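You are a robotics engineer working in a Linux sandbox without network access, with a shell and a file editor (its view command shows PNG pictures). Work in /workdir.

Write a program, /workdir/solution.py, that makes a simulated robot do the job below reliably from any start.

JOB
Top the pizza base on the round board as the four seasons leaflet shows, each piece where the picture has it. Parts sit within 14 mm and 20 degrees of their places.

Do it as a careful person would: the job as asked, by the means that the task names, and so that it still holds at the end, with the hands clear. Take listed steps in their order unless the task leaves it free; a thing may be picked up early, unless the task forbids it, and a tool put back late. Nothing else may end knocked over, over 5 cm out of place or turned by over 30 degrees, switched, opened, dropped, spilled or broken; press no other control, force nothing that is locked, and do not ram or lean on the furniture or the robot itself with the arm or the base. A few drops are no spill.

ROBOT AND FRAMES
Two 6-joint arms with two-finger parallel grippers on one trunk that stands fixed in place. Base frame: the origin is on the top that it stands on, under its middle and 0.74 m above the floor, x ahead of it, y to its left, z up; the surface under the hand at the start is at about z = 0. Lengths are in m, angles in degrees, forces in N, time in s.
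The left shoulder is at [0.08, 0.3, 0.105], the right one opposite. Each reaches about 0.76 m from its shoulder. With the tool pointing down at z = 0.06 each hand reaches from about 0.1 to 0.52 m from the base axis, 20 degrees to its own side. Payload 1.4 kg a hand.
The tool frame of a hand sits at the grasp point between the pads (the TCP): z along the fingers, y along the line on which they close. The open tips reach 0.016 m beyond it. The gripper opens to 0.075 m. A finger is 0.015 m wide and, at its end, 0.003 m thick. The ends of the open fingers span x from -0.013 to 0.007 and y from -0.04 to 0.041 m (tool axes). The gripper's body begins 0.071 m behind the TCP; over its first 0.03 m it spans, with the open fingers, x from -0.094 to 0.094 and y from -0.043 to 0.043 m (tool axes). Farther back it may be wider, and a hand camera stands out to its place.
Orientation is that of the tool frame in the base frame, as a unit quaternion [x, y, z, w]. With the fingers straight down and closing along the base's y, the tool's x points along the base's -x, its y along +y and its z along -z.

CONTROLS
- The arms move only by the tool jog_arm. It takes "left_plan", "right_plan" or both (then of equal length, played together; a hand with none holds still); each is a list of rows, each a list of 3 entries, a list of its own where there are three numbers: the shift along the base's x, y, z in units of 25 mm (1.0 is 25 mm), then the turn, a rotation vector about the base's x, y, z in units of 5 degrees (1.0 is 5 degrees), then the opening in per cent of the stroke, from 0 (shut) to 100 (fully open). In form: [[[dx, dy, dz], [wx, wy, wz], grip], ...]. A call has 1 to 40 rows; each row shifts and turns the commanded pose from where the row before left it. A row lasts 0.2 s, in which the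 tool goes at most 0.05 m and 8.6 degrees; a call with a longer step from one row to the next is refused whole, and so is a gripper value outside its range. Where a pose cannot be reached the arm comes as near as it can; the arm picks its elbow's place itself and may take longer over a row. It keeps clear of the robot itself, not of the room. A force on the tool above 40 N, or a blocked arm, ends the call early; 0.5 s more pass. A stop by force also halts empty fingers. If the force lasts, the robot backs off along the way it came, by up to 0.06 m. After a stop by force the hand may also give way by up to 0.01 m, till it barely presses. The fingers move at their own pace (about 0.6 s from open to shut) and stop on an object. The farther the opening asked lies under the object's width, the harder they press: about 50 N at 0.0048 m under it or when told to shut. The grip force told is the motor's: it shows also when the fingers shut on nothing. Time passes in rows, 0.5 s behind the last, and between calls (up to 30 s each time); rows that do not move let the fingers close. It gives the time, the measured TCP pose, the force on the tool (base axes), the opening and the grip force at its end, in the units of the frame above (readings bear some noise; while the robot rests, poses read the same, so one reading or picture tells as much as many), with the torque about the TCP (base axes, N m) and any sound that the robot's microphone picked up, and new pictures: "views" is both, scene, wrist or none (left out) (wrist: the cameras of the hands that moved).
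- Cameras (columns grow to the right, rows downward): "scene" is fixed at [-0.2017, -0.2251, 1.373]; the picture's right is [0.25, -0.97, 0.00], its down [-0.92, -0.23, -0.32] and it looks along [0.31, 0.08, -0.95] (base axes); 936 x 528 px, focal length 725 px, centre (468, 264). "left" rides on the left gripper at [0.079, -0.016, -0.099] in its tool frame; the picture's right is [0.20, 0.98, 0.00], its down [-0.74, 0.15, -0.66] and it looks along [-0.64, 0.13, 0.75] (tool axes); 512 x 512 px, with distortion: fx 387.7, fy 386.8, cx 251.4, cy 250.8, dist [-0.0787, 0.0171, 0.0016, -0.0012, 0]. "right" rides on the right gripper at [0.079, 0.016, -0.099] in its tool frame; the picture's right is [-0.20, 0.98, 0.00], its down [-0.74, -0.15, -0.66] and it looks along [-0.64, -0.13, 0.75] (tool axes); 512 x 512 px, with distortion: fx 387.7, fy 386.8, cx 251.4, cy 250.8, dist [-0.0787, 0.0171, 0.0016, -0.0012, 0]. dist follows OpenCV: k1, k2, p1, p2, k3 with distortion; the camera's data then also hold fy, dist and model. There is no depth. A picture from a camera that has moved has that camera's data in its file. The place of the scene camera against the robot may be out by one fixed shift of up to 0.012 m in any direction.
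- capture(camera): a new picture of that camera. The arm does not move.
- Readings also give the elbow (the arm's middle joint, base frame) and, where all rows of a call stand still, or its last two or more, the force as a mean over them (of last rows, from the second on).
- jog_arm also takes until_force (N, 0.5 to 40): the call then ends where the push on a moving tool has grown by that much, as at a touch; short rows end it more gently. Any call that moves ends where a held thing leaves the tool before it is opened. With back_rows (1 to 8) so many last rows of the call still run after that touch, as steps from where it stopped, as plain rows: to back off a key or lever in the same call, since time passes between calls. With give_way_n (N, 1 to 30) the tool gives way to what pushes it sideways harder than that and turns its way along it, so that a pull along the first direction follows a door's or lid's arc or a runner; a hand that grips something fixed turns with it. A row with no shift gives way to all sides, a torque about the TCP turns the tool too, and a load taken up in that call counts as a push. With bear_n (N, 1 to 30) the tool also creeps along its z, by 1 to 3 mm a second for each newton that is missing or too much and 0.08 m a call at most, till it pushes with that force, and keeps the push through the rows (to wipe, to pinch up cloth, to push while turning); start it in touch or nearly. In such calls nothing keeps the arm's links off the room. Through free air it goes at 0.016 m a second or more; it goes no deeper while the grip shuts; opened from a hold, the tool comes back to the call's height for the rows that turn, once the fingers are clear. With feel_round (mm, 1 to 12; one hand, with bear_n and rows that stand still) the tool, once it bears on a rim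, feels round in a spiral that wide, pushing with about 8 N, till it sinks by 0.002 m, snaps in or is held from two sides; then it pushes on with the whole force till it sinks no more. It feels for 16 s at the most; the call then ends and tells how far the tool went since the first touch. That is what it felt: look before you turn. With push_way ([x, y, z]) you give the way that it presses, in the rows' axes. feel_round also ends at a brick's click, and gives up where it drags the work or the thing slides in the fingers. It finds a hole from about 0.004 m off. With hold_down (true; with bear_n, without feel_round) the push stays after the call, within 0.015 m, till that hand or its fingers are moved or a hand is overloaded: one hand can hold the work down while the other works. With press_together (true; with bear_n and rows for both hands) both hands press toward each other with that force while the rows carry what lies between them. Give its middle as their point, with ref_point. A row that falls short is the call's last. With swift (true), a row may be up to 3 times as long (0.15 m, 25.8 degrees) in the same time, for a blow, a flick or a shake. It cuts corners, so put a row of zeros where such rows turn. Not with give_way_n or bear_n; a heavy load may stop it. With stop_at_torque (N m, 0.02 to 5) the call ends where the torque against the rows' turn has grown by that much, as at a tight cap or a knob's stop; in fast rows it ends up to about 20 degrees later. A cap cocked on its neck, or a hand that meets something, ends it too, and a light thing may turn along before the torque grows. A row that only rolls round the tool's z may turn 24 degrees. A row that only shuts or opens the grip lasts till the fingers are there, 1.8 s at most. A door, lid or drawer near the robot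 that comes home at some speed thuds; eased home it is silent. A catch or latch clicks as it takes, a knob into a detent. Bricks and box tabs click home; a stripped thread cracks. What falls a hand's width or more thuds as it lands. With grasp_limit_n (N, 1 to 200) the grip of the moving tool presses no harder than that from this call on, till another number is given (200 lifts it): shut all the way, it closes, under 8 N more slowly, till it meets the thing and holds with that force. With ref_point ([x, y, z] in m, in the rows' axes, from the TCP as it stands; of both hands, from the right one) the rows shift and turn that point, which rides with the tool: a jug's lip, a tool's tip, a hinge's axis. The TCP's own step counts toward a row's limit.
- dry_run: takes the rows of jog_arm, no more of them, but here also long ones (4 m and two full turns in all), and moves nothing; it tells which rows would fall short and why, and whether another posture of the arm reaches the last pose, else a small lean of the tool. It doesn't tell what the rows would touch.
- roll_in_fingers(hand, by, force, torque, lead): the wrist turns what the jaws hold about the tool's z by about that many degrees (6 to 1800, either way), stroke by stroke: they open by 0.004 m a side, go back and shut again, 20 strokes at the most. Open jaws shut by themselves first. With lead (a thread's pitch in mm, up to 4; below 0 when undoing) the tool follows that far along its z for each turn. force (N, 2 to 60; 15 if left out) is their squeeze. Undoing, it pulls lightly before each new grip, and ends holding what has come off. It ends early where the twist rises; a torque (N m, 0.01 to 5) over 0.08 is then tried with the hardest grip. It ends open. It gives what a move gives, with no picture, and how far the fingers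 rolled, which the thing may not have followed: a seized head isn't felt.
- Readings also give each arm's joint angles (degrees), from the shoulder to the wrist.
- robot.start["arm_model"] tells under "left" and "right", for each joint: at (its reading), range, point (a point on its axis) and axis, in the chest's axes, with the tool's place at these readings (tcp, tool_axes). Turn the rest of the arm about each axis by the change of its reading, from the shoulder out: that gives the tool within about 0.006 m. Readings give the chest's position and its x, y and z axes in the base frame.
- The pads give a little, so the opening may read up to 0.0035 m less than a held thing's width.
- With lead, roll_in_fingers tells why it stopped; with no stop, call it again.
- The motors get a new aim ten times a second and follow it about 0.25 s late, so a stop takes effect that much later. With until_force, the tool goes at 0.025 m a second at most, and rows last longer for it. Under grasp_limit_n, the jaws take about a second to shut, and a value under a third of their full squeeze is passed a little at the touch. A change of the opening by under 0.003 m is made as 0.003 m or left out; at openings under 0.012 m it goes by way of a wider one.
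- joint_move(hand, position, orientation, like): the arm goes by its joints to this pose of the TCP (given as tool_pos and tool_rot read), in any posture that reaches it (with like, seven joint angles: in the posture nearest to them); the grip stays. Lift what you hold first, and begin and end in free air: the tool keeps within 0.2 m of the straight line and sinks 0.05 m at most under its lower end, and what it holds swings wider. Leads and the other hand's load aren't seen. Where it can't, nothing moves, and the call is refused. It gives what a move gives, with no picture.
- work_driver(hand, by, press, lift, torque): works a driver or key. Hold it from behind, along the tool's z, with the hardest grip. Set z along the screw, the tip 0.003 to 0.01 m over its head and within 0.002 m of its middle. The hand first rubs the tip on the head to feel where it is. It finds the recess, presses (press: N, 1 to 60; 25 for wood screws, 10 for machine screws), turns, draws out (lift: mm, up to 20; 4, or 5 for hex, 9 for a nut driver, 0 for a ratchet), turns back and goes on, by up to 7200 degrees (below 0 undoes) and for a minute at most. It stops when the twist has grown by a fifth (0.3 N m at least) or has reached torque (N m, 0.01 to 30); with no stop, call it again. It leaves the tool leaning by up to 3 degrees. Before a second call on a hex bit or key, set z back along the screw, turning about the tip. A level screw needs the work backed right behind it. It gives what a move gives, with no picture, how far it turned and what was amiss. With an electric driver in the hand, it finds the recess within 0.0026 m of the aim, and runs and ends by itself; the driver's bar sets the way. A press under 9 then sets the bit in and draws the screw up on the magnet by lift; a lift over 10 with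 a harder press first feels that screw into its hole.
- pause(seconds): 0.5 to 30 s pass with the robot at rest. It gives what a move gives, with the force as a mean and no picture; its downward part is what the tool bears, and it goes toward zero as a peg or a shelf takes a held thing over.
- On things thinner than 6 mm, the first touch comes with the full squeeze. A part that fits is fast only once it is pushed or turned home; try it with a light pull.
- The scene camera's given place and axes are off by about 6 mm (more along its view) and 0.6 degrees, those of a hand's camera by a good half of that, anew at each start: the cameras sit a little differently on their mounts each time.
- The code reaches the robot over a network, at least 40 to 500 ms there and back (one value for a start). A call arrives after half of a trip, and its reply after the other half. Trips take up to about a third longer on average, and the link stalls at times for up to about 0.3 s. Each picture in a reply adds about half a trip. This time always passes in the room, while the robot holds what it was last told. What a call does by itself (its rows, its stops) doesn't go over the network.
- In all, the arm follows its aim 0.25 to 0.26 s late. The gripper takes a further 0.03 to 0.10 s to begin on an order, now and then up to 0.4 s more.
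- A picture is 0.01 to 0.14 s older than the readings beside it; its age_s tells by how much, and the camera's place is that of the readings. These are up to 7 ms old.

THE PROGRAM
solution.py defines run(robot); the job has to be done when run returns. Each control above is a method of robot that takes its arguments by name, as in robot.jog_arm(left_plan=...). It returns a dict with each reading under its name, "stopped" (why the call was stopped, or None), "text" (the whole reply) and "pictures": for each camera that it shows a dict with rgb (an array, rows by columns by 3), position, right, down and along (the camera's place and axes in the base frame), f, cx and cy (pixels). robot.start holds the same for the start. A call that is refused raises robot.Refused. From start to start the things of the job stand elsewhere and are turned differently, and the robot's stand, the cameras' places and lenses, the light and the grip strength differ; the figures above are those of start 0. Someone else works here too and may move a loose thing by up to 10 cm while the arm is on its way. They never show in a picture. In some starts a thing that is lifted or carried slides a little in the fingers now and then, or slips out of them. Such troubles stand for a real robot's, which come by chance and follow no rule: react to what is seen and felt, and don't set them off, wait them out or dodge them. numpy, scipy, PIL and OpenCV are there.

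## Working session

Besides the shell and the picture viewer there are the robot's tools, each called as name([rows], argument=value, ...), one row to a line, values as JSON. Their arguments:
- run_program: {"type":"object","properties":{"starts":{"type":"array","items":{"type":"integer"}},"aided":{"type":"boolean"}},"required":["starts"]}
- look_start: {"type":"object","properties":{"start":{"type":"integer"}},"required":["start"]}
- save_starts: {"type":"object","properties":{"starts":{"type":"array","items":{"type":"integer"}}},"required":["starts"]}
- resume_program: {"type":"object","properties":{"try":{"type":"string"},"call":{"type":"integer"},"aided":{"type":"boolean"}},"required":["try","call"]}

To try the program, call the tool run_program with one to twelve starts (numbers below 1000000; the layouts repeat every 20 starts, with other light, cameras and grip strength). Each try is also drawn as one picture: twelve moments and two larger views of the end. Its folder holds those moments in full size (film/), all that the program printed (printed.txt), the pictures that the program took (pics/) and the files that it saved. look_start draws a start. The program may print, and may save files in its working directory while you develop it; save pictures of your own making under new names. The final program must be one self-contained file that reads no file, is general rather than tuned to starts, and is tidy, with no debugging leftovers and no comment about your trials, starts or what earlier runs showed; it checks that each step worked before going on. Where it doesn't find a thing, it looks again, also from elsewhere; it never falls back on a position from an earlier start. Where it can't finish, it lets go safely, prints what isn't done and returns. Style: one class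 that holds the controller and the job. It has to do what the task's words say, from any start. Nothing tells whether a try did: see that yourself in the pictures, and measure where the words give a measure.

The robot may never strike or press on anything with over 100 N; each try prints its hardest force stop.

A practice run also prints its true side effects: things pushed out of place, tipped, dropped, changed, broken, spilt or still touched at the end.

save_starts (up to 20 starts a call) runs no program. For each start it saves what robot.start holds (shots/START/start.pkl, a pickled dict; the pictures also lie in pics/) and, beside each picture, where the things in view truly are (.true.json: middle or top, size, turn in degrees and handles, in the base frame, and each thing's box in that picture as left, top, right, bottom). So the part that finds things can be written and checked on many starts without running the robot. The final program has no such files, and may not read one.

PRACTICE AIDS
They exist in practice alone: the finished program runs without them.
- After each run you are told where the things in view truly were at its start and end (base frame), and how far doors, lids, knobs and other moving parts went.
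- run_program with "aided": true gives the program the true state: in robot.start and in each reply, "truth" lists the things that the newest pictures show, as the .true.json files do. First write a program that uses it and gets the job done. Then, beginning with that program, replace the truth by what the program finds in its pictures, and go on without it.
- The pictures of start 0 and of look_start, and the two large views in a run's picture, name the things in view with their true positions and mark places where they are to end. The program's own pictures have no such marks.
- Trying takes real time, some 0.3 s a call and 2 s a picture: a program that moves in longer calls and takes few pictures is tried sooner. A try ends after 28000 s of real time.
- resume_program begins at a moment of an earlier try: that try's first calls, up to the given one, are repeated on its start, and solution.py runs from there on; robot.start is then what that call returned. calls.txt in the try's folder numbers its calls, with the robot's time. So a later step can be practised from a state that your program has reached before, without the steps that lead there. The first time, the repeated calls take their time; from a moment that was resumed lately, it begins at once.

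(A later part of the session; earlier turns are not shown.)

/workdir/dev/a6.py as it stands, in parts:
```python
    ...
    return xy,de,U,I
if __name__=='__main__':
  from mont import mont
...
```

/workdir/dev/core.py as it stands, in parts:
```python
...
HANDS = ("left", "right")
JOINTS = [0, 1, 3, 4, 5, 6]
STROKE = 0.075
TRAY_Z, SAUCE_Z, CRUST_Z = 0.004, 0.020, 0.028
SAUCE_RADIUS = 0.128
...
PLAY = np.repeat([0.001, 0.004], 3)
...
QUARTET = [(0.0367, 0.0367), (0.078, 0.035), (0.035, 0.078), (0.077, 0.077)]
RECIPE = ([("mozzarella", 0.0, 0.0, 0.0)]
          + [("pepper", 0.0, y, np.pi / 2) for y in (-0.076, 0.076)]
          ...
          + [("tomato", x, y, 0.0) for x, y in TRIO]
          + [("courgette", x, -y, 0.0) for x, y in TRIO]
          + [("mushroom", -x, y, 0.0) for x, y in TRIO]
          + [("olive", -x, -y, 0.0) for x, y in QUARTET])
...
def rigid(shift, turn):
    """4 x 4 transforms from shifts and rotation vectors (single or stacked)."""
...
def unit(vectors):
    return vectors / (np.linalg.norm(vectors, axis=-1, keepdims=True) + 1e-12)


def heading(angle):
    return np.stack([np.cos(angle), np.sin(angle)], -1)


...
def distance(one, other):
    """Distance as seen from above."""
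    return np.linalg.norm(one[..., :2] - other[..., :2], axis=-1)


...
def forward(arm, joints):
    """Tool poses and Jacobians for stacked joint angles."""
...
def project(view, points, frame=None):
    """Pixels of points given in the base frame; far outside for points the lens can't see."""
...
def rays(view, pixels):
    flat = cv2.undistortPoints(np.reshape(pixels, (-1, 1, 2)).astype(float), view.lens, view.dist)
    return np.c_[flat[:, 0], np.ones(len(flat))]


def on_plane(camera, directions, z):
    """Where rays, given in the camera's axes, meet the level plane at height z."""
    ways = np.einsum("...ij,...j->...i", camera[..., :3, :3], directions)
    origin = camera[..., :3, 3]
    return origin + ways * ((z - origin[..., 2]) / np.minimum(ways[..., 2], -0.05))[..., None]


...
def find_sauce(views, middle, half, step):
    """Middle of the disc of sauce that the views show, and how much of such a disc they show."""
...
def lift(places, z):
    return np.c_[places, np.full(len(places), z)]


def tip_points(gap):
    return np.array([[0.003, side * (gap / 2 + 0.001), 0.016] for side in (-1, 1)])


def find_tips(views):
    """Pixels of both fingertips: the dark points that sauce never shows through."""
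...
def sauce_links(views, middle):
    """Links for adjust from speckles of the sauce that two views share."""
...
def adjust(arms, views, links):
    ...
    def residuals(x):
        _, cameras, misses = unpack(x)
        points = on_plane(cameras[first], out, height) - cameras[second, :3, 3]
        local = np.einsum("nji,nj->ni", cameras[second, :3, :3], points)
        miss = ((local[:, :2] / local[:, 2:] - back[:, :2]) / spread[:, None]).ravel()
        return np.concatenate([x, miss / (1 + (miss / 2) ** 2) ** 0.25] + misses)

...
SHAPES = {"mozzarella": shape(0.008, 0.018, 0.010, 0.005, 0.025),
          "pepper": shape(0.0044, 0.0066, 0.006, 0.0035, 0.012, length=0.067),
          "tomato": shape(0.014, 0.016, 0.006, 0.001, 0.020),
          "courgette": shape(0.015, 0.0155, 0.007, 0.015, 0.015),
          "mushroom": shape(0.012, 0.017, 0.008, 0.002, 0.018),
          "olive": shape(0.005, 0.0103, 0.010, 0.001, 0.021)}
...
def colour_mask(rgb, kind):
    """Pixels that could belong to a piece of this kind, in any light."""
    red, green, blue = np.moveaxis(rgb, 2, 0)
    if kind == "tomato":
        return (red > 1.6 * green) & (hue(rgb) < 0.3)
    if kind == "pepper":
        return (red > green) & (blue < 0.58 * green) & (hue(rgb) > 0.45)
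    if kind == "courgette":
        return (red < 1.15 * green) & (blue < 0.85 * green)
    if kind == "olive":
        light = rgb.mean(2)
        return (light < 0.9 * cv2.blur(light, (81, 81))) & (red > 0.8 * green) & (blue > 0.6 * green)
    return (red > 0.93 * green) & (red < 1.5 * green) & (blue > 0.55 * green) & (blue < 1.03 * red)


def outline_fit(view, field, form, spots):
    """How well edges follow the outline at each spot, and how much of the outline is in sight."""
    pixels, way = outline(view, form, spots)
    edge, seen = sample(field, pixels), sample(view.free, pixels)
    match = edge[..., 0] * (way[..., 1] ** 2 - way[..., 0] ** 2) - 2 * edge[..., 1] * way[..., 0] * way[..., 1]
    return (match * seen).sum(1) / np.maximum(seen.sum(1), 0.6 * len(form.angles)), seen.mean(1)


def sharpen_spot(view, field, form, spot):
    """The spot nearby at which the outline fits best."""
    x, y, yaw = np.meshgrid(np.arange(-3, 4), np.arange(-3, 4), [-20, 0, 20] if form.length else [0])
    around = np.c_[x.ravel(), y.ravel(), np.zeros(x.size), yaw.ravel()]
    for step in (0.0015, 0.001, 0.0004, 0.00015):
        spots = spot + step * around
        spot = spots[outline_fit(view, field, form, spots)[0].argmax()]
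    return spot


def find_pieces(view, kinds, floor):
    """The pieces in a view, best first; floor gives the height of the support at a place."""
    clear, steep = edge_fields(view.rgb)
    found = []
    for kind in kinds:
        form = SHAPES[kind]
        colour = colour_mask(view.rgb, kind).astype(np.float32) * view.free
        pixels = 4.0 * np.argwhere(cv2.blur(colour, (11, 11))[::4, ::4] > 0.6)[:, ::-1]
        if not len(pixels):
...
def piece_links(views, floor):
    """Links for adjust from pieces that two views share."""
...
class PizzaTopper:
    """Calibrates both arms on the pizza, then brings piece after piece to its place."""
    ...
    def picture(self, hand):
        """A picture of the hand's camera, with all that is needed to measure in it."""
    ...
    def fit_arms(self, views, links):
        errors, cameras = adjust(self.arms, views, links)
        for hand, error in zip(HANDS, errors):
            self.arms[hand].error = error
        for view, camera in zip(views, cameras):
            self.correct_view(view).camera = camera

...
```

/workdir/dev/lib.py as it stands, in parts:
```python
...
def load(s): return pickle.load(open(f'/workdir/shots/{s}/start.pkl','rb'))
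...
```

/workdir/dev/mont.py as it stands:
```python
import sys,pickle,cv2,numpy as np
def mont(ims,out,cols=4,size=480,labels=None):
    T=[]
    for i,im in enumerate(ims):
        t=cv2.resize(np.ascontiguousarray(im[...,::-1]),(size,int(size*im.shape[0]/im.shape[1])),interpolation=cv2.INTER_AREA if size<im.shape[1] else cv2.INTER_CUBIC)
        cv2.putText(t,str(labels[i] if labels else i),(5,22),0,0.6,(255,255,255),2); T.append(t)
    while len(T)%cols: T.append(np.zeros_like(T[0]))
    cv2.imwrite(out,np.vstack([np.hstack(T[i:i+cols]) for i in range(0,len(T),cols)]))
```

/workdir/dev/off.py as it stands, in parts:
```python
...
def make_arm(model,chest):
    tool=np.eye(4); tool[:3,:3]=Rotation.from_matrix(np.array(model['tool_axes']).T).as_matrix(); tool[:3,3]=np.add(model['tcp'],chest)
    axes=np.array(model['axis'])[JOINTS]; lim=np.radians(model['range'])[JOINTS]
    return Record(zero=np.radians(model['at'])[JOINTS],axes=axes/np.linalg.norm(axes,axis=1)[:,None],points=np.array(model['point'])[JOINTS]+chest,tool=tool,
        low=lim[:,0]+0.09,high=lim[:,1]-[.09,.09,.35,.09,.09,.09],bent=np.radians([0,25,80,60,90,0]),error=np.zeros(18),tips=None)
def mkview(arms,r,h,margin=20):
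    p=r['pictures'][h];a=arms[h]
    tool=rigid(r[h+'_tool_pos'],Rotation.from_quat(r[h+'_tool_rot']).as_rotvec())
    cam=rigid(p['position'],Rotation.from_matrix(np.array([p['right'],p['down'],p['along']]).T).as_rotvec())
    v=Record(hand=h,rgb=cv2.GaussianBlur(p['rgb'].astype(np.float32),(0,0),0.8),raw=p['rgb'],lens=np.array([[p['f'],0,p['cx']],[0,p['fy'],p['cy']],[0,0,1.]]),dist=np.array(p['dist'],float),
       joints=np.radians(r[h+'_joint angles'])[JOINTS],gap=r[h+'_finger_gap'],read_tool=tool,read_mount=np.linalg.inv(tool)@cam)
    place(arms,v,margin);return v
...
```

View /workdir/runs/007_start0/film.png

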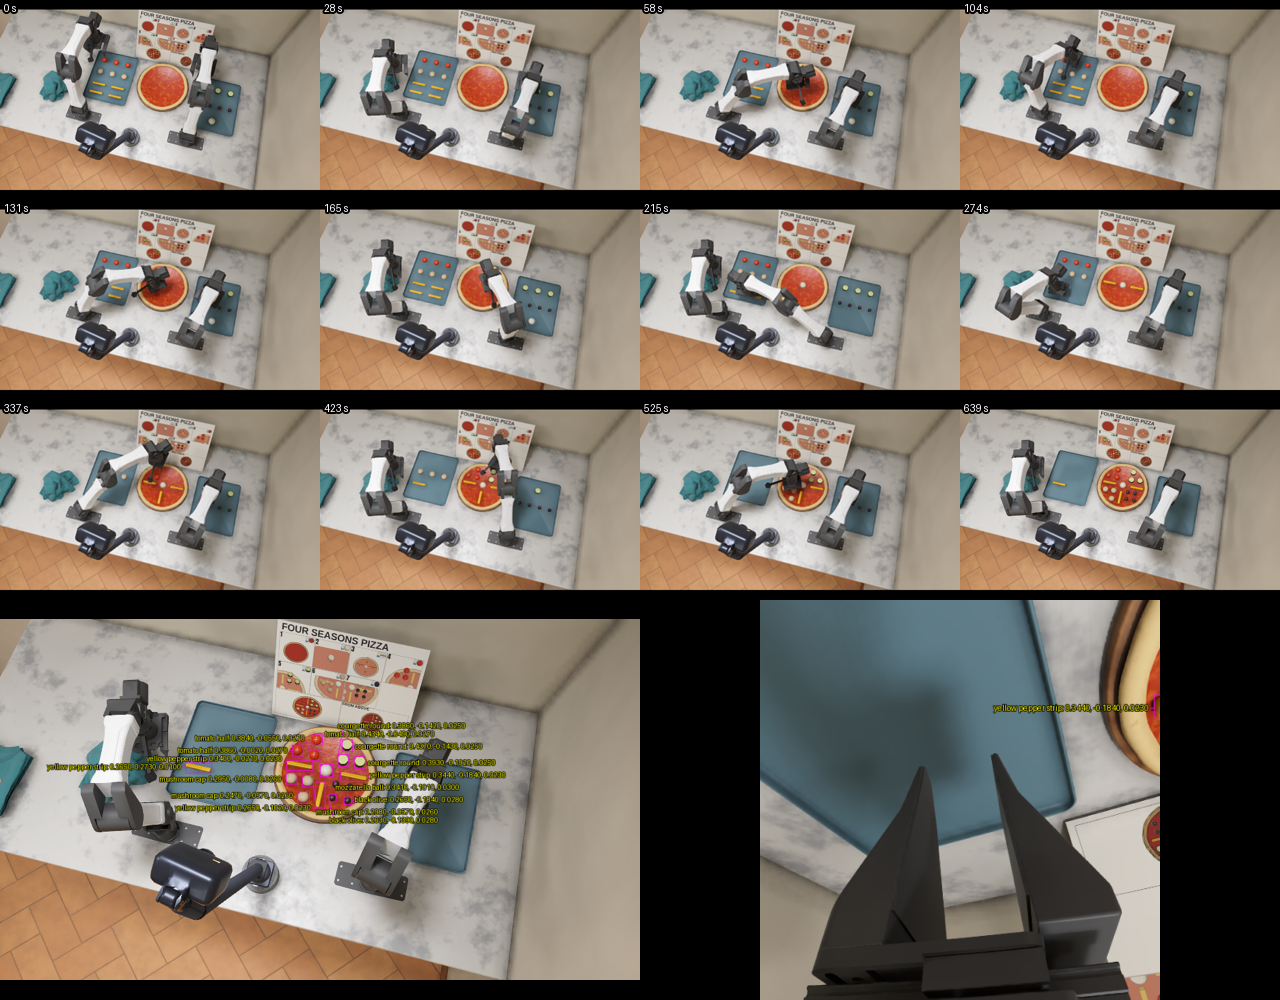

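```bash
cd /workdir/dev && cat >> off.py <<'E'
import glob, os
def load_run(d):
    d=glob.glob(f'/workdir/runs/{d}*')[0];D=pickle.load(open(d+'/log.pkl','rb'));D['dir']=d;return D
def rgb_of(D,i):
    n,k,r=D['log'][i];h=list(r['pictures'])[0];return cv2.imread(f"{D['dir']}/pics/{r['npic']:03d}_{h}.png")[...,::-1].copy()
def show(D,idx,out='../tmp/a.png',cols=4,size=480):
    mont([rgb_of(D,i) for i in idx],out,cols,size,idx)
def caps(D,a=0,b=10**6): return [i for i,(n,k,r) in enumerate(D['log']) if n=='capture' and a<=i<=b]
class Fake:
    def __init__(s,D): s.D=D;s.start=D['log'][0][2];s.i=0
    def capture(s,camera):
        r=dict(s.D['log'][s.i][2]);r['pictures']={camera:dict(r['pictures'][camera],rgb=rgb_of(s.D,s.i))};return r
def job_of(D,cal=True):
    J=PizzaTopper(Fake(D));J.middle=D['middle']
    if cal:
        for h in HANDS: J.arms[h].error=D['errors'][h]
    return J
def view_at(J,i):
    L=J.robot.D['log'];J.robot.i=i;j=i
    while L[j][0]=='capture': j-=1
    J.reading=L[j][2];v=J.picture(L[i][1]['camera']);v.i=i;v.truth=L[i][2].get('truth',[]);v.raw=rgb_of(J.robot.D,i);return v
E
python - <<'E'
from off import *
D=load_run('007_start0');print(len(caps(D)),len(glob.glob(D['dir']+'/pics/*.png')))
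show(D,caps(D,205,223)+caps(D,410,428)+caps(D,143,163)+[243,265,468],cols=6,size=330)
print([D['log'][i][2].get('right_gripper_force') for i in range(128,141)])
print([D['log'][i][2].get('left_gripper_force') for i in range(208,222)])
print(D['log'][130][2]['text'][:200],[ (i,D['log'][i][2].get('t')) for i in range(123,143)])
E
```

```text
152 155[ WARN:0@0.453] global loadsave.cpp:275 findDecoder imread_('/workdir/runs/007_start0/pics/062_left.png'): can't open/read file: check file path/integrity
Traceback (most recent call last):
  File "<stdin>", line 3, in <module>
  File "/workdir/dev/off.py", line 37, in show
    mont([rgb_of(D,i) for i in idx],out,cols,size,idx)
          ~~~~~~^^^^^
  File "/workdir/dev/off.py", line 35, in rgb_of
    n,k,r=D['log'][i];h=list(r['pictures'])[0];return cv2.imread(f"{D['dir']}/pics/{r['npic']:03d}_{h}.png")[...,::-1].copy()
                                                      ~~~~~~~~~~~~~~~~~~~~~~~~~~~~~~~~~~~~~~~~~~~~~~~~~~~~~~^^^^^^^^^^
TypeError: 'NoneType' object is not subscriptable
```

View /workdir/tmp/a.png

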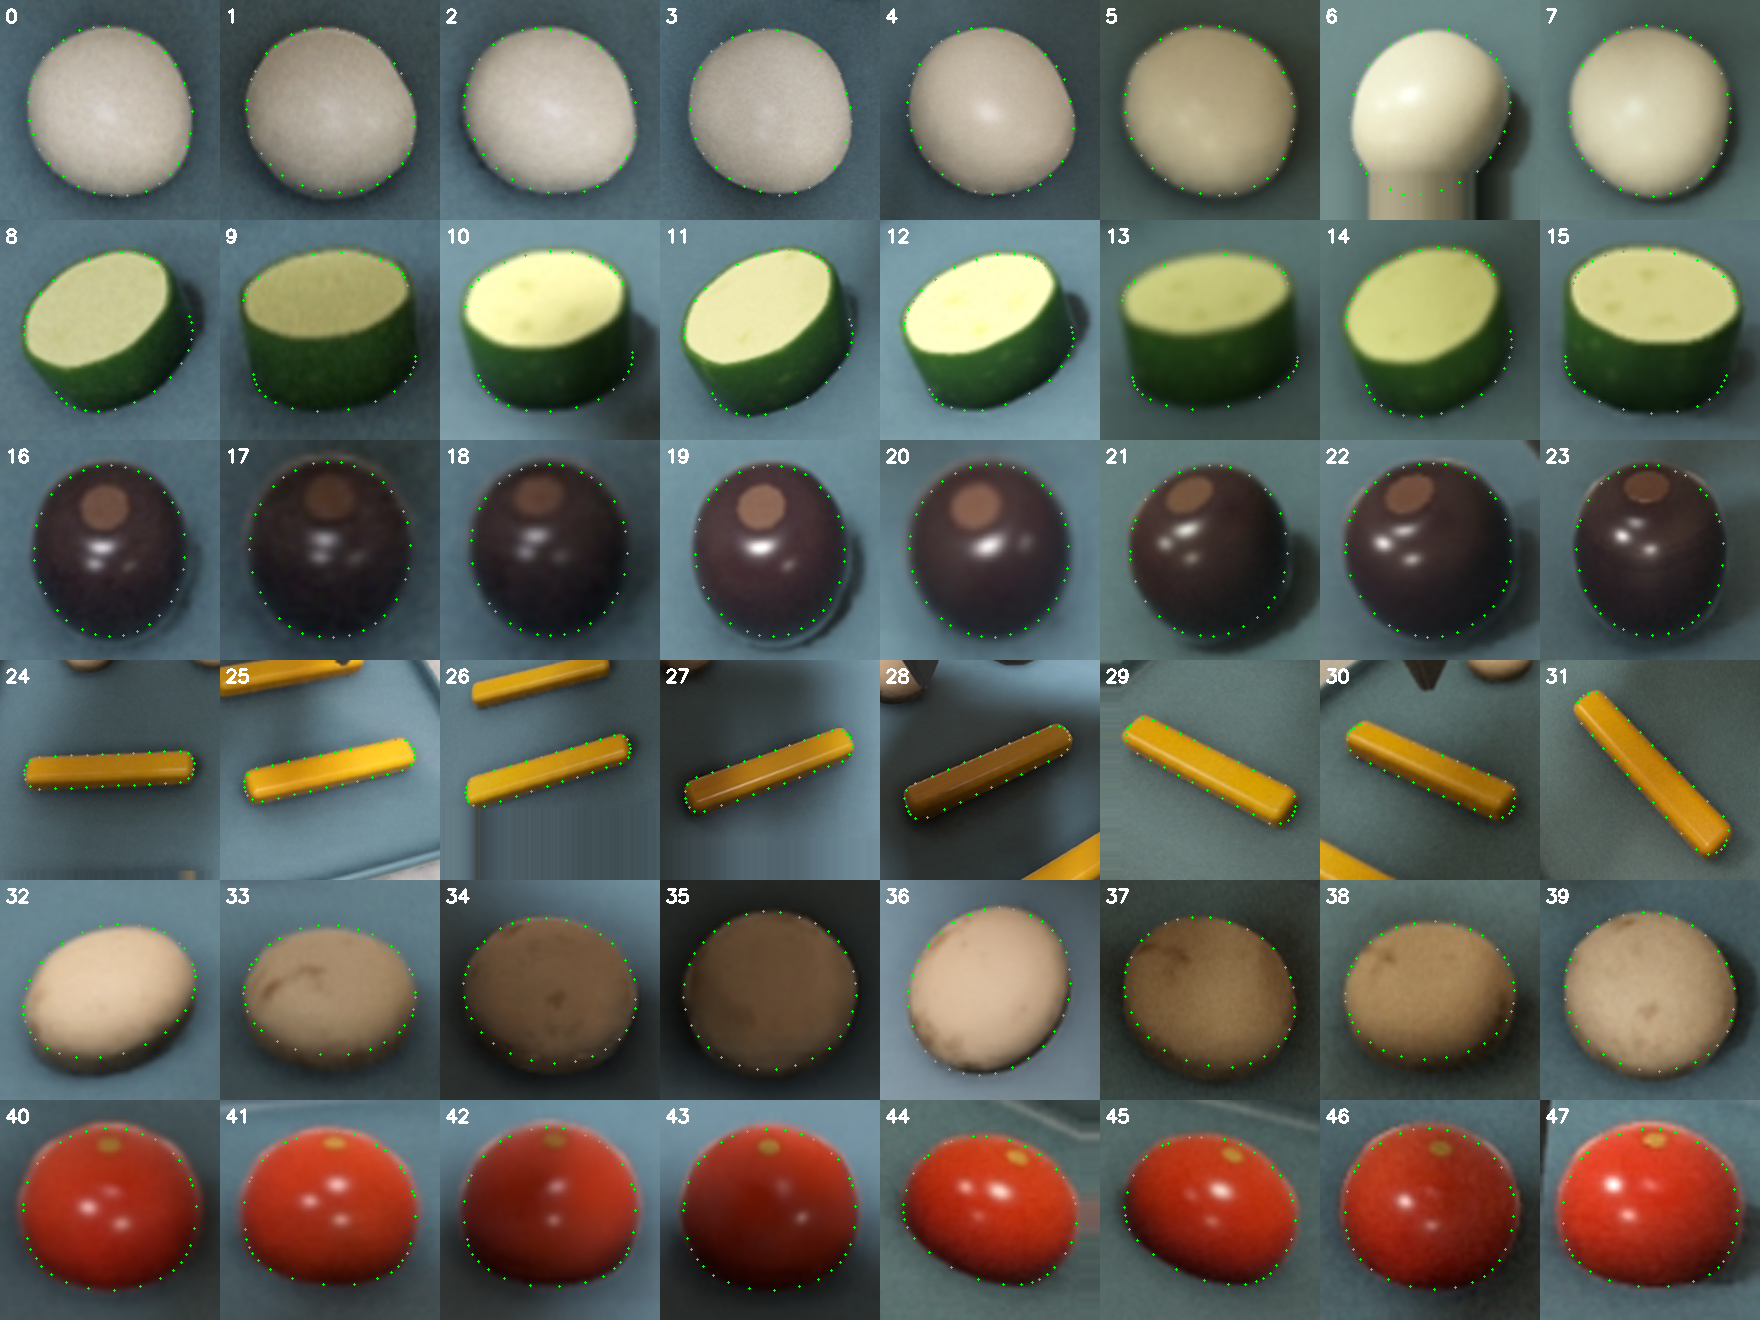

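```bash
cd /workdir/dev && ls ../runs/007_start0/pics | sed -n 5,12p | tr '\n' ' '; sed -i "s/{r\['npic'\]:03d}/{i:03d}/" off.py; python - <<'E'
from off import *
D=load_run('007_start0')
show(D,caps(D,205,223)+caps(D,410,428)+caps(D,143,163)+[243,265,468],cols=6,size=330)
print([D['log'][i][2].get('right_gripper_force') for i in range(128,141)])
print([D['log'][i][2].get('left_gripper_force') for i in range(208,222)])
print([ (i,D['log'][i][2].get('t')) for i in range(123,143)])
E
```

```text
000_scene.json 000_scene.png 003_right.json 003_right.png 006_right.json 006_right.png 008_right.json 008_right.png [ WARN:0@0.308] global loadsave.cpp:275 findDecoder imread_('/workdir/runs/007_start0/pics/206_left.png'): can't open/read file: check file path/integrity
Traceback (most recent call last):
  File "<stdin>", line 3, in <module>
  File "/workdir/dev/off.py", line 37, in show
    mont([rgb_of(D,i) for i in idx],out,cols,size,idx)
          ~~~~~~^^^^^
  File "/workdir/dev/off.py", line 35, in rgb_of
    n,k,r=D['log'][i];h=list(r['pictures'])[0];return cv2.imread(f"{D['dir']}/pics/{i:03d}_{h}.png")[...,::-1].copy()
                                                      ~~~~~~~~~~~~~~~~~~~~~~~~~~~~~~~~~~~~~~~~~~~~~~^^^^^^^^^^
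TypeError: 'NoneType' object is not subscriptable
```

```bash
cd /workdir/dev && ls ../runs/007_start0/pics/*.png | xargs -n1 basename | sed 's/_.*//' | tr '\n' ' ' | cut -c1-420; echo; python - <<'E'
from off import *
D=load_run('007_start0');print(caps(D)[:100])
E
grep -c . ../runs/007_start0/calls.txt; sed -n 1,12p ../runs/007_start0/calls.txt
```

```text
000 000 000 003 006 008 010 013 015 017 020 022 024 027 029 031 034 036 040 042 044 047 049 051 054 056 058 061 063 066 068 070 087 109 125 143 147 151 154 156 158 163 166 168 175 177 179 182 186 189 193 197 199 201 203 208 211 213 220 222 224 226 231 234 236 241 243 245 247 251 255 257 261 263 265 268 273 276 278 285 287 289 291 296 299 303 307 309 311 313 317 321 323 327 329 331 333 339 342 344 348 350 352 354 361 

[3, 5, 7, 9, 11, 13, 15, 17, 19, 21, 23, 25, 27, 29, 31, 34, 36, 38, 40, 42, 44, 46, 48, 50, 52, 54, 56, 58, 60, 74, 92, 106, 122, 125, 129, 131, 133, 135, 139, 142, 144, 150, 152, 154, 156, 160, 163, 166, 170, 172, 174, 176, 180, 183, 185, 191, 193, 195, 197, 201, 204, 206, 210, 212, 214, 216, 220, 223, 225, 229, 231, 233, 235, 240, 243, 245, 251, 253, 255, 257, 262, 265, 268, 272, 274, 276, 278, 282, 285, 287, 291, 293, 295, 297, 302, 305, 307, 311, 313, 315]
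469
1 2.2 s jog_arm
2 4.7 s jog_arm
3 4.8 s capture
4 7.9 s jog_arm
5 8.0 s capture
6 10.3 s jog_arm
7 10.4 s capture
8 12.5 s jog_arm
9 12.6 s capture
10 14.5 s jog_arm
11 14.6 s capture
12 16.6 s jog_arm
```

```bash
cd /workdir/dev && python - <<'E'
s=open('off.py').read()
s=s.replace("D['dir']=d;return D","D['dir']=d;D['pics']=sorted(glob.glob(d+'/pics/*.png'),key=lambda f:int(os.path.basename(f).split('_')[0]))[2:];return D")
s=s.replace("""cv2.imread(f"{D['dir']}/pics/{i:03d}_{h}.png")""","cv2.imread(D['pics'][r['npic']])")
open('off.py','w').write(s)
E
python - <<'E'
from off import *
D=load_run('007_start0')
show(D,caps(D,205,223)+caps(D,410,428)+caps(D,143,163)+[243,265,468],cols=6,size=330)
print([D['log'][i][2].get('right_gripper_force') for i in range(128,141)])
print([D['log'][i][2].get('left_gripper_force') for i in range(208,222)])
print([ (i,D['log'][i][2].get('t')) for i in range(123,143)])
E
```

```text
[0.0, None, 3.4, None, 3.3, None, 3.4, None, 3.6, 3.0, 2.8, None, 0.0]
[0.1, 0.0, None, 5.6, None, 5.6, None, 4.8, None, 4.9, 5.5, 5.6, None, 0.1]
[(123, 182.7), (124, 186.5), (125, None), (126, 188.8), (127, 190.0), (128, 191.2), (129, None), (130, 193.5), (131, None), (132, 195.7), (133, None), (134, 200.3), (135, None), (136, 202.2), (137, 203.4), (138, 204.6), (139, None), (140, 206.2), (141, 207.8), (142, None)]
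```

View /workdir/tmp/a.png

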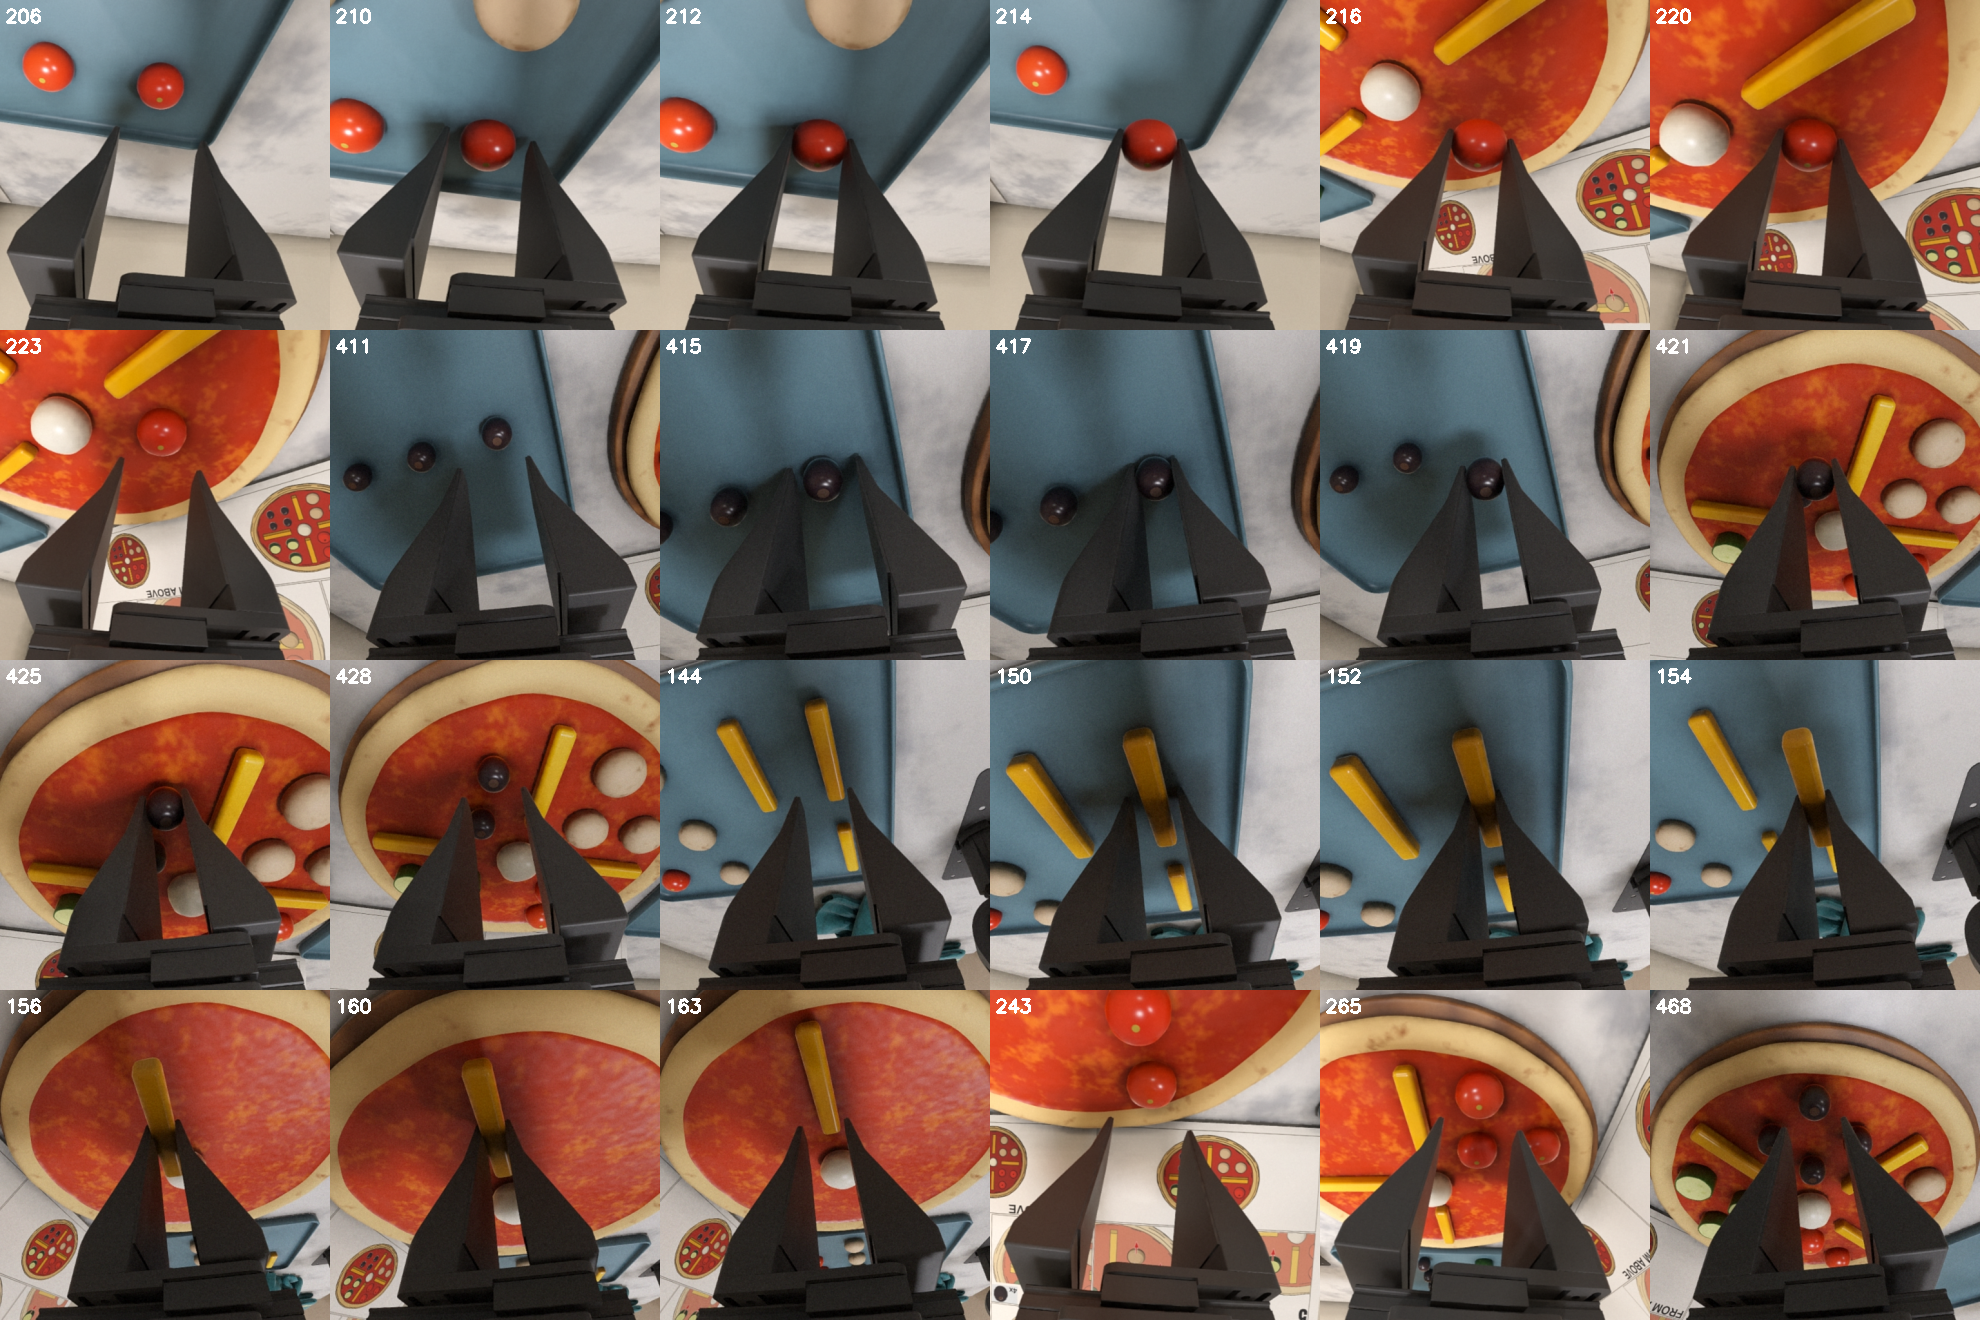

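```bash
cd /workdir/dev && python - <<'E'
s=open('core.py').read()
s=s.replace("TRAY_Z, SAUCE_Z, CRUST_Z = 0.004, 0.020, 0.028","TRAY_Z, SAUCE_Z, CRUST_Z = 0.004, 0.017, 0.028")
s=s.replace('''        light = rgb.mean(2)
        return (light < 0.9 * cv2.blur(light, (81, 81))) & (red > 0.8 * green) & (blue > 0.6 * green)''','''        light = rgb.max(2)
        return (light < 0.9 * cv2.blur(light, (81, 81))) & (red > 0.8 * green) & (blue > 0.4 * red)''')
a=s.index('def sharpen_spot');b=s.index('def find_pieces')
s=s[:a]+'''def sharpen_spot(view, field, form, spot):
    """The spot nearby at which the outline fits best."""
    span, turns = (8, [-20, 0, 20]) if form.length else (3, [0])
    along, across, yaw = (grid.reshape(-1, 1) for grid in
                          np.meshgrid(np.arange(-span, span + 1), np.arange(-3, 4), turns))
    for step in (0.0012, 0.0012, 0.0006, 0.0002):
        shifts = along * heading(spot[3]) + across * heading(spot[3] + np.pi / 2)
        spots = spot + step * np.hstack([shifts, 0 * yaw, yaw])
        spot = spots[outline_fit(view, field, form, spots)[0].argmax()]
    return spot


'''+s[b:]
open('core.py','w').write(s)
E
cat > c1.py <<'E'
from off import *
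import core
NAME={'mozz':'mozzarella','yell':'pepper','toma':'tomato','cour':'courgette','mush':'mushroom','blac':'olive'}
D=load_run(sys.argv[1]);idx=caps(D)[1:29]
def report(J,V,tag):
    print(tag,'middle',find_sauce(V,J.middle,0.2,0.001)[0]*1e3)
    for h in HANDS:
        x=J.arms[h].error;E=[]
        for v in V:
            if v.hand==h:
                for p in find_pieces(v,SHAPES,J.floor):
                    t=min(v.truth+D['log'][0][2]['truth'],key=lambda t:distance(np.array(t['centre']),p.spot));d=p.spot[:2]-t['centre'][:2]
                    if np.hypot(*d)<.025 and p.range<.26:E.append(d*1e3)
        print('  ',h,np.degrees(x[:6]),np.degrees(x[6:12]),x[12:15]*1e3,np.degrees(x[15:]),'err',np.mean(E,0),np.std(E,0))
for z in (0.017,0.0185):
    core.SAUCE_Z=z
    J=job_of(D,False);V=[view_at(J,i) for i in idx]
    for h,own in (('right',V[:7]),('left',V[14:21])): J.arms[h].tips=Record(view=own[0],pixels=find_tips(own))
    L=sauce_links(V,J.middle);J.fit_arms(V,L);report(J,V,f'{z} sauce {len(L)}')
    P=piece_links(V,J.floor);J.fit_arms(V,L+P);report(J,V,f'{z} both {len(P)}')
print(sorted({(l[0],l[1]) for l in P if (l[0]<14)!=(l[1]<14)}), sorted({l[0] for l in L}|{l[1] for l in L}))
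show(D,idx,cols=7,size=280)
E
time python c1.py 007_start0
```

```text
0.017 sauce 1464 middle [ 347.7  -109.28]
   left [ 1.29  0.12 -0.42 -3.4  -0.48  1.51] [ 0.    1.45  0.44  0.05  0.09 -0.  ] [ 1.76 -1.94 -1.21] [0.26 0.11 0.08] err [13.46 -6.76] [1.51 2.97]
   right [-1.53 -0.93  1.12 -0.74  1.2   3.06] [0.   1.18 0.3  0.72 0.18 0.  ] [-0.91 -1.13  2.71] [ 0.42 -0.03  0.16] err [-5.64 -7.74] [1.58 1.85]
0.017 both 83 middle [ 345.7  -108.28]
   left [ 1.4  -0.63 -0.13 -3.25 -0.61  1.62] [ 0.    2.73  0.37  0.44  0.22 -0.  ] [ 1.57 -2.27 -1.88] [0.11 0.18 0.13] err [12.26 -7.32] [1.64 2.5 ]
   right [-1.25 -1.44  1.41 -0.57  1.15  3.29] [-0.    1.97 -0.06  1.38 -0.02  0.  ] [-0.84 -1.35  2.2 ] [ 0.32 -0.07  0.15] err [-5.4  -5.48] [1.62 1.6 ]
0.0185 sauce 1440 middle [ 347.7  -109.28]
   left [ 1.33  0.28 -0.76 -3.18 -0.39  1.49] [-0.    1.04  0.65  0.14  0.13 -0.  ] [ 1.82 -1.82 -1.19] [0.3  0.09 0.07] err [14.21 -6.54] [1.9  2.74]
   right [-1.53 -0.92  0.75 -0.37  1.24  3.09] [0.   1.29 0.28 0.48 0.1  0.  ] [-0.94 -1.09  2.72] [ 0.43 -0.03  0.18] err [-4.68 -8.26] [1.79 1.84]
0.0185 both 78 middle [ 345.7  -108.28]
   left [ 1.42 -0.63 -0.26 -3.14 -0.54  1.68] [ 0.    2.55  0.36  0.27  0.21 -0.  ] [ 1.61 -2.16 -1.5 ] [0.17 0.17 0.11] err [12.99 -7.24] [1.63 2.37]
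   right [-1.22 -1.39  1.09 -0.35  1.15  3.26] [-0.    1.94 -0.01  0.94 -0.01  0.  ] [-0.86 -1.15  2.63] [ 0.41 -0.07  0.17] err [-4.19 -5.93] [1.5  1.57]
[] [0, 1, 2, 3, 4, 5, 6, 7, 8, 14, 15, 16, 17, 18, 19, 20, 21, 22]
real	1m11.711s
user	1m10.461s
sys	0m2.188s
```

```bash
cd /workdir/dev && cat > c2.py <<'E'
# dataset for truth-based error model study
from off import *
NAME={'mozz':'mozzarella','yell':'pepper','toma':'tomato','cour':'courgette','mush':'mushroom','blac':'olive'}
PZ={0:(.34,-.1),13:(.39,-.15),18:(.39,.05),4:(.39,.05)}
for s in (0,13,18,4):
    L=pickle.load(open(f'../runs/005_start{s}/log.pkl','rb'));S=L[0]
    V0,P0,e=pickle.load(open(f'../tmp/poses{s}.pkl','rb'))
    arms={h:make_arm(S['arm_model'][h],S['chest position']) for h in HANDS}
    V=[];obs=[];mid=np.array(PZ[s]);fl=lambda p:np.where(distance(p,mid)<.148,SAUCE_Z,TRAY_Z)
    for n,(v0,(o,Rm)) in enumerate(zip(V0,P0)):
        v=mkview(arms,L[v0['i']],v0['h'],16);v.camera=np.eye(4);v.camera[:3,:3]=Rm;v.camera[:3,3]=o;V.append(v)
        v.dq=v.joints-np.radians(L[v0['i']-1][v.hand+'_joint angles'])[JOINTS]
        T=[t for t in L[v0['i']]['truth']+S['truth'] if t['name'][:4] in NAME]
        for p in find_pieces(v,SHAPES,fl):
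            t=min(T,key=lambda t:distance(np.array(t['centre']),p.spot))
            if distance(np.array(t['centre']),p.spot)<0.015 and NAME[t['name'][:4]]==p.kind:
                z=.004+SHAPES[p.kind].height/2
                obs.append((n,rays(v,project(v,lift(p.spot[None,:2],z)))[0],np.r_[t['centre'][:2],z],p.kind))
    pz=[n for n,v0 in enumerate(V0) if v0['f']]
    links=[(pz[l[0]],pz[l[1]])+l[2:] for l in sauce_links([V[n] for n in pz],mid)]
    for h in HANDS:
        own=[V[n] for n in pz if V[n].hand==h];arms[h].tips=Record(view=own[0],pixels=find_tips(own))
    for v in V: del v.rgb,v.raw,v.free
    print(s,len(obs),len(links))
    pickle.dump((arms,V,obs,links),open(f'../tmp/ds{s}.pkl','wb'))
E
time python c2.py
cat > c3.py <<'E'
from off import *
GR={'off':np.full(6,.04),'sag':np.full(6,.03),'cs':np.full(3,.003),'ct':np.full(3,.006),'base':np.r_[[.01]*3,[.01]*3],'gain':np.full(6,.03),'back':np.full(6,.005),'lens':np.r_[.01,.01],'link':np.full(3,.004)}
def study(s,groups,play=PLAY,use_truth=True,show=True):
    arms,V,obs,links=pickle.load(open(f'../tmp/ds{s}.pkl','rb'))
    rng=np.random.default_rng(0);links=[l for l in links if rng.random()<.25]
    sig=np.concatenate([GR[g]*(g in groups) for g in GR]);n=len(sig);cuts=np.cumsum([len(x) for x in GR.values()])[:-1]
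    f,sec,out,back,_,_=map(np.array,zip(*links));oi,oray,oX,ok=map(np.array,zip(*obs))
    q,tools,mounts,dq=(np.array([getattr(v,k) for v in V]) for k in('joints','read_tool','read_mount','dq'));own=np.array([HANDS.index(v.hand) for v in V])
    F0={k:forward(arms[h],q[own==k]) for k,h in enumerate(HANDS)}
    def unpack(x):
        pl=x[2*n+1:].reshape(-1,6)*play;C=tools@rigid(pl[:,:3],pl[:,3:]);ms=[];lens=np.zeros((len(V),2));P=[]
        for k,h in enumerate(HANDS):
            p=dict(zip(GR,np.split(x[k*n:(k+1)*n]*sig,cuts)));a=arms[h];o=own==k;P.append(p)
            T0,J=F0[k];d=p['off']-p['sag']*J[:,2]+p['gain']*(q[o]-q[o].mean(0))+p['back']*np.sign(dq[o])
            a2=Record(**vars(a));a2.points=a.points.copy();a2.tool=a.tool.copy()
            for j,(i0,i1) in enumerate(((1,2),(2,3),(3,4))):
                e=unit(a.points[i1]-a.points[i0])*p['link'][j];a2.points[i1:]+=e;a2.tool[:3,3]+=e
            B=rigid(a.points[0]+p['base'][:3],p['base'][3:]*[1,1,0])@rigid(-a.points[0],np.zeros(3));rm=rigid(p['cs'],p['ct'])
            C[o]=B@forward(a2,q[o]+d)[0]@np.linalg.inv(T0)@C[o]@mounts[o]@rm;lens[o]=p['lens']
            ms.append((project(a.tips.view,tip_points(a.tips.view.gap),a.tips.view.read_mount@rm)-a.tips.pixels).ravel())
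        return P,C,ms,lens
    def fix(r,l): return np.c_[r[:,:2]*(1+l[:,:1]+l[:,1:]*(r[:,:2]**2).sum(1,keepdims=True)),r[:,2]]
    def res(x,raw=False):
        P,C,ms,lens=unpack(x)
        pts=on_plane(C[f],fix(out,lens[f]),SAUCE_Z+x[2*n]*.003)-C[sec,:3,3];l=np.einsum('nji,nj->ni',C[sec,:3,:3],pts)
        m1=(l[:,:2]/l[:,2:]-fix(back,lens[sec])[:,:2])/.003
        l=np.einsum('nji,nj->ni',C[oi,:3,:3],oX-C[oi,:3,3]);m2=(l[:,:2]/l[:,2:]-fix(oray,lens[oi])[:,:2])/.004
        if raw: return m1*.003*387,m2*.004*387
        m=np.r_[m1.ravel(),m2.ravel()]
        return np.concatenate([x,m/(1+(m/2)**2)**.25]+ms)
    from scipy.sparse import lil_matrix
    from scipy.optimize._numdiff import approx_derivative,group_columns
    N=2*n+1+6*len(V);x=np.zeros(N);S=np.zeros((len(res(x)),N),bool);S[np.arange(N),np.arange(N)]=1;S[N:,:2*n+1]=1
    for k0,ids in ((N,f),(N,sec),(N+2*len(f),oi)):
        for c in range(6):
            for d in range(2): S[k0+2*np.arange(len(ids))+d,2*n+1+6*ids+c]=1
    gr=group_columns(S)
    for it in range(8):
        r=res(x);J=approx_derivative(res,x,method='2-point',sparsity=(S,gr),abs_step=1e-4);x=x-np.linalg.solve((J.T@J).toarray(),J.T@r)
    r=res(x);m1,m2=res(x,True);pl=x[2*n+1:].reshape(-1,6)*play
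    print(s,groups[4:],'cost',round(r@r),'play',np.sqrt((pl**2).mean(0))*[1e3,1e3,1e3,57,57,57],'px',np.median(abs(m1)).round(2),np.median(abs(m2)).round(2),'zs',round(17+3*x[2*n],1))
    if show:
        for p in unpack(x)[0]: print('     ',*[f"{g}{p[g]*(57.3 if g in('off','sag','ct','back') else 100 if g in ('gain','lens') else 1e3)}" for g in groups if g not in('cs','ct')])
if __name__=='__main__':
  B=['off','sag','cs','ct']
  for s in (0,4):
    for extra in ([],['base'],['gain'],['back'],['lens'],['link']): study(s,B+extra)
E
time python c3.py
```

```text
0 205 9360
13 185 9360
18 187 9336
4 195 9360
0 [] cost 2067 play [0.72 1.13 0.62 0.14 0.09 0.1 ] px 0.31 0.58 zs 19.4
      off[ 0.99 -3.26  3.64 -3.72 -0.58  2.78] sag[ 0.    5.13 -4.4  -0.07  1.16 -0.01]
      off[ 0.32 -0.34  0.65 -0.37  1.03  3.48] sag[ 0.   -0.15  0.02  0.84  0.56 -0.01]
0 ['base'] cost 1682 play [0.33 0.49 0.22 0.07 0.06 0.07] px 0.31 0.33 zs 17.7
      off[-0.43 -0.06 -0.88 -2.86 -1.04  1.68] sag[0.   0.87 0.47 1.25 0.28 0.01] base[-16.93   1.07  -3.26  10.53  -9.13   0.  ]
      off[ 0.31 -0.46  1.33 -0.66  0.84  3.36] sag[ 0.    1.11 -0.21  1.1   0.7  -0.01] base[  0.91  -2.03  -0.97  -2.68 -15.51   0.  ]
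0 ['gain'] cost 1929 play [0.58 0.87 0.53 0.13 0.11 0.09] px 0.32 0.56 zs 19.0
      off[ 0.7  -2.22  2.16 -2.49 -0.97  2.57] sag[ 0.    1.72 -1.43  1.23 -1.58 -0.01] gain[ 1.17  2.56  0.95  0.57 -6.26  0.66]
      off[ 0.24 -0.17  0.48  0.08  1.03  3.54] sag[ 0.   -0.3  -0.45  0.75 -0.59 -0.  ] gain[-0.34  0.04 -0.06 -0.51 -2.37  0.17]
0 ['back'] cost 2027 play [0.67 1.12 0.59 0.14 0.08 0.1 ] px 0.31 0.55 zs 19.1
      off[ 0.97 -3.33  3.55 -3.41 -0.57  2.76] sag[ 0.    5.23 -4.38  0.22  0.81 -0.01] back[ 0.07 -0.06 -0.04 -0.01 -0.16  0.06]
      off[ 0.33 -0.2   0.59 -0.35  1.04  3.52] sag[ 0.   -0.37  0.03  0.8   0.47  0.  ] back[-0.03  0.   -0.01 -0.01 -0.04  0.03]
0 ['lens'] cost 2063 play [0.71 1.13 0.61 0.14 0.09 0.1 ] px 0.31 0.57 zs 19.3
      off[ 0.97 -3.19  3.6  -3.71 -0.59  2.76] sag[ 0.    5.07 -4.39 -0.15  1.16 -0.01] lens[0.17 0.21]
      off[ 0.32 -0.42  0.68 -0.39  1.02  3.47] sag[ 0.    0.    0.08  0.83  0.56 -0.01] lens[-0.16  0.18]
0 ['link'] cost 1997 play [0.64 1.13 0.61 0.13 0.08 0.1 ] px 0.31 0.51 zs 18.5
      off[ 0.94 -1.77  2.04 -4.03 -0.65  2.74] sag[ 0.    3.21 -1.92 -0.34  1.14 -0.01] link[ 1.36 -7.27  0.7 ]
      off[ 0.31 -0.35  0.9  -0.55  1.02  3.47] sag[ 0.    0.37 -0.24  0.83  0.63 -0.01] link[0.9  0.25 0.15]
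4 [] cost 15126 play [0.83 1.25 0.69 0.17 0.14 0.15] px 1.31 0.62 zs 20.8
      off[-1.26  1.42 -1.6   2.11 -3.28  0.72] sag[ 0.   -2.3   3.04  0.79  1.65 -0.01]
      off[ 0.97 -4.09  3.81 -3.22  0.63 -2.51] sag[ 0.    5.89 -4.08  0.98  0.54 -0.01]
4 ['base'] cost 20936 play [0.55 0.66 0.56 0.11 0.09 0.14] px 1.65 0.54 zs 17.9
      off[-1.27  0.21  0.9   1.96 -2.83  0.34] sag[ 0.    1.23 -0.43  1.26 -0.24 -0.01] base[ 10.74  -0.64  -4.8   -1.31 -29.56   0.  ]
      off[-0.33 -1.35  0.77 -2.91  0.23 -3.24] sag[ 0.    2.29 -0.42  0.58  1.07 -0.01] base[-10.21   4.42  -1.09  -8.45  -4.51   0.  ]
4 ['gain'] cost 17216 play [0.73 0.89 0.52 0.13 0.13 0.14] px 1.43 0.77 zs 19.5
      off[-1.07  0.69 -1.19  1.78 -2.95  0.85] sag[ 0.    0.01  2.22  2.07  0.59 -0.03] gain[-1.35 -0.49  0.43  1.03 -2.35 -0.91]
      off[ 0.69 -1.9   2.52 -2.77  0.37 -2.65] sag[ 0.   -0.91 -0.16  0.67 -0.45  0.  ] gain[ 0.64  2.72 -0.32 -0.33 -3.    1.09]
4 ['back'] cost 14914 play [0.79 1.12 0.68 0.16 0.13 0.13] px 1.28 0.61 zs 20.6
      off[-1.29  1.46 -1.48  2.14 -3.27  0.71] sag[ 0.   -2.12  2.36  0.8   1.59 -0.01] back[-0.16 -0.07 -0.02 -0.02 -0.13 -0.11]
      off[ 0.96 -4.07  3.7  -3.1   0.63 -2.51] sag[ 0.    6.05 -4.04  1.    0.32  0.  ] back[-0.03 -0.07 -0.03 -0.   -0.13  0.05]
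4 ['lens'] cost 14463 play [0.83 1.24 0.68 0.17 0.13 0.16] px 1.23 0.62 zs 20.9
      off[-1.28  1.34 -1.64  2.16 -3.32  0.72] sag[ 0.   -2.14  3.13  0.87  1.64 -0.01] lens[-0.24 -0.35]
      off[ 0.99 -4.14  3.76 -3.15  0.64 -2.5 ] sag[ 0.    6.01 -3.98  1.05  0.55 -0.01] lens[-0.28 -0.45]
4 ['link'] cost 15632 play [0.64 1.15 0.56 0.15 0.11 0.13] px 1.35 0.65 zs 20.3
      off[-0.98 -0.24 -0.23  2.3  -3.1   0.93] sag[ 0.    0.18  1.32  1.6   1.41 -0.02] link[0.93 4.51 2.8 ]
      off[ 0.87 -2.69  2.33 -3.28  0.56 -2.5 ] sag[ 0.    3.96 -2.93 -0.    0.74 -0.01] link[-4.15 -4.19 -3.08]
real	2m7.866s
user	2m7.786s
sys	0m3.954s

real	1m8.086s
user	1m6.830s
sys	0m0.353s
```

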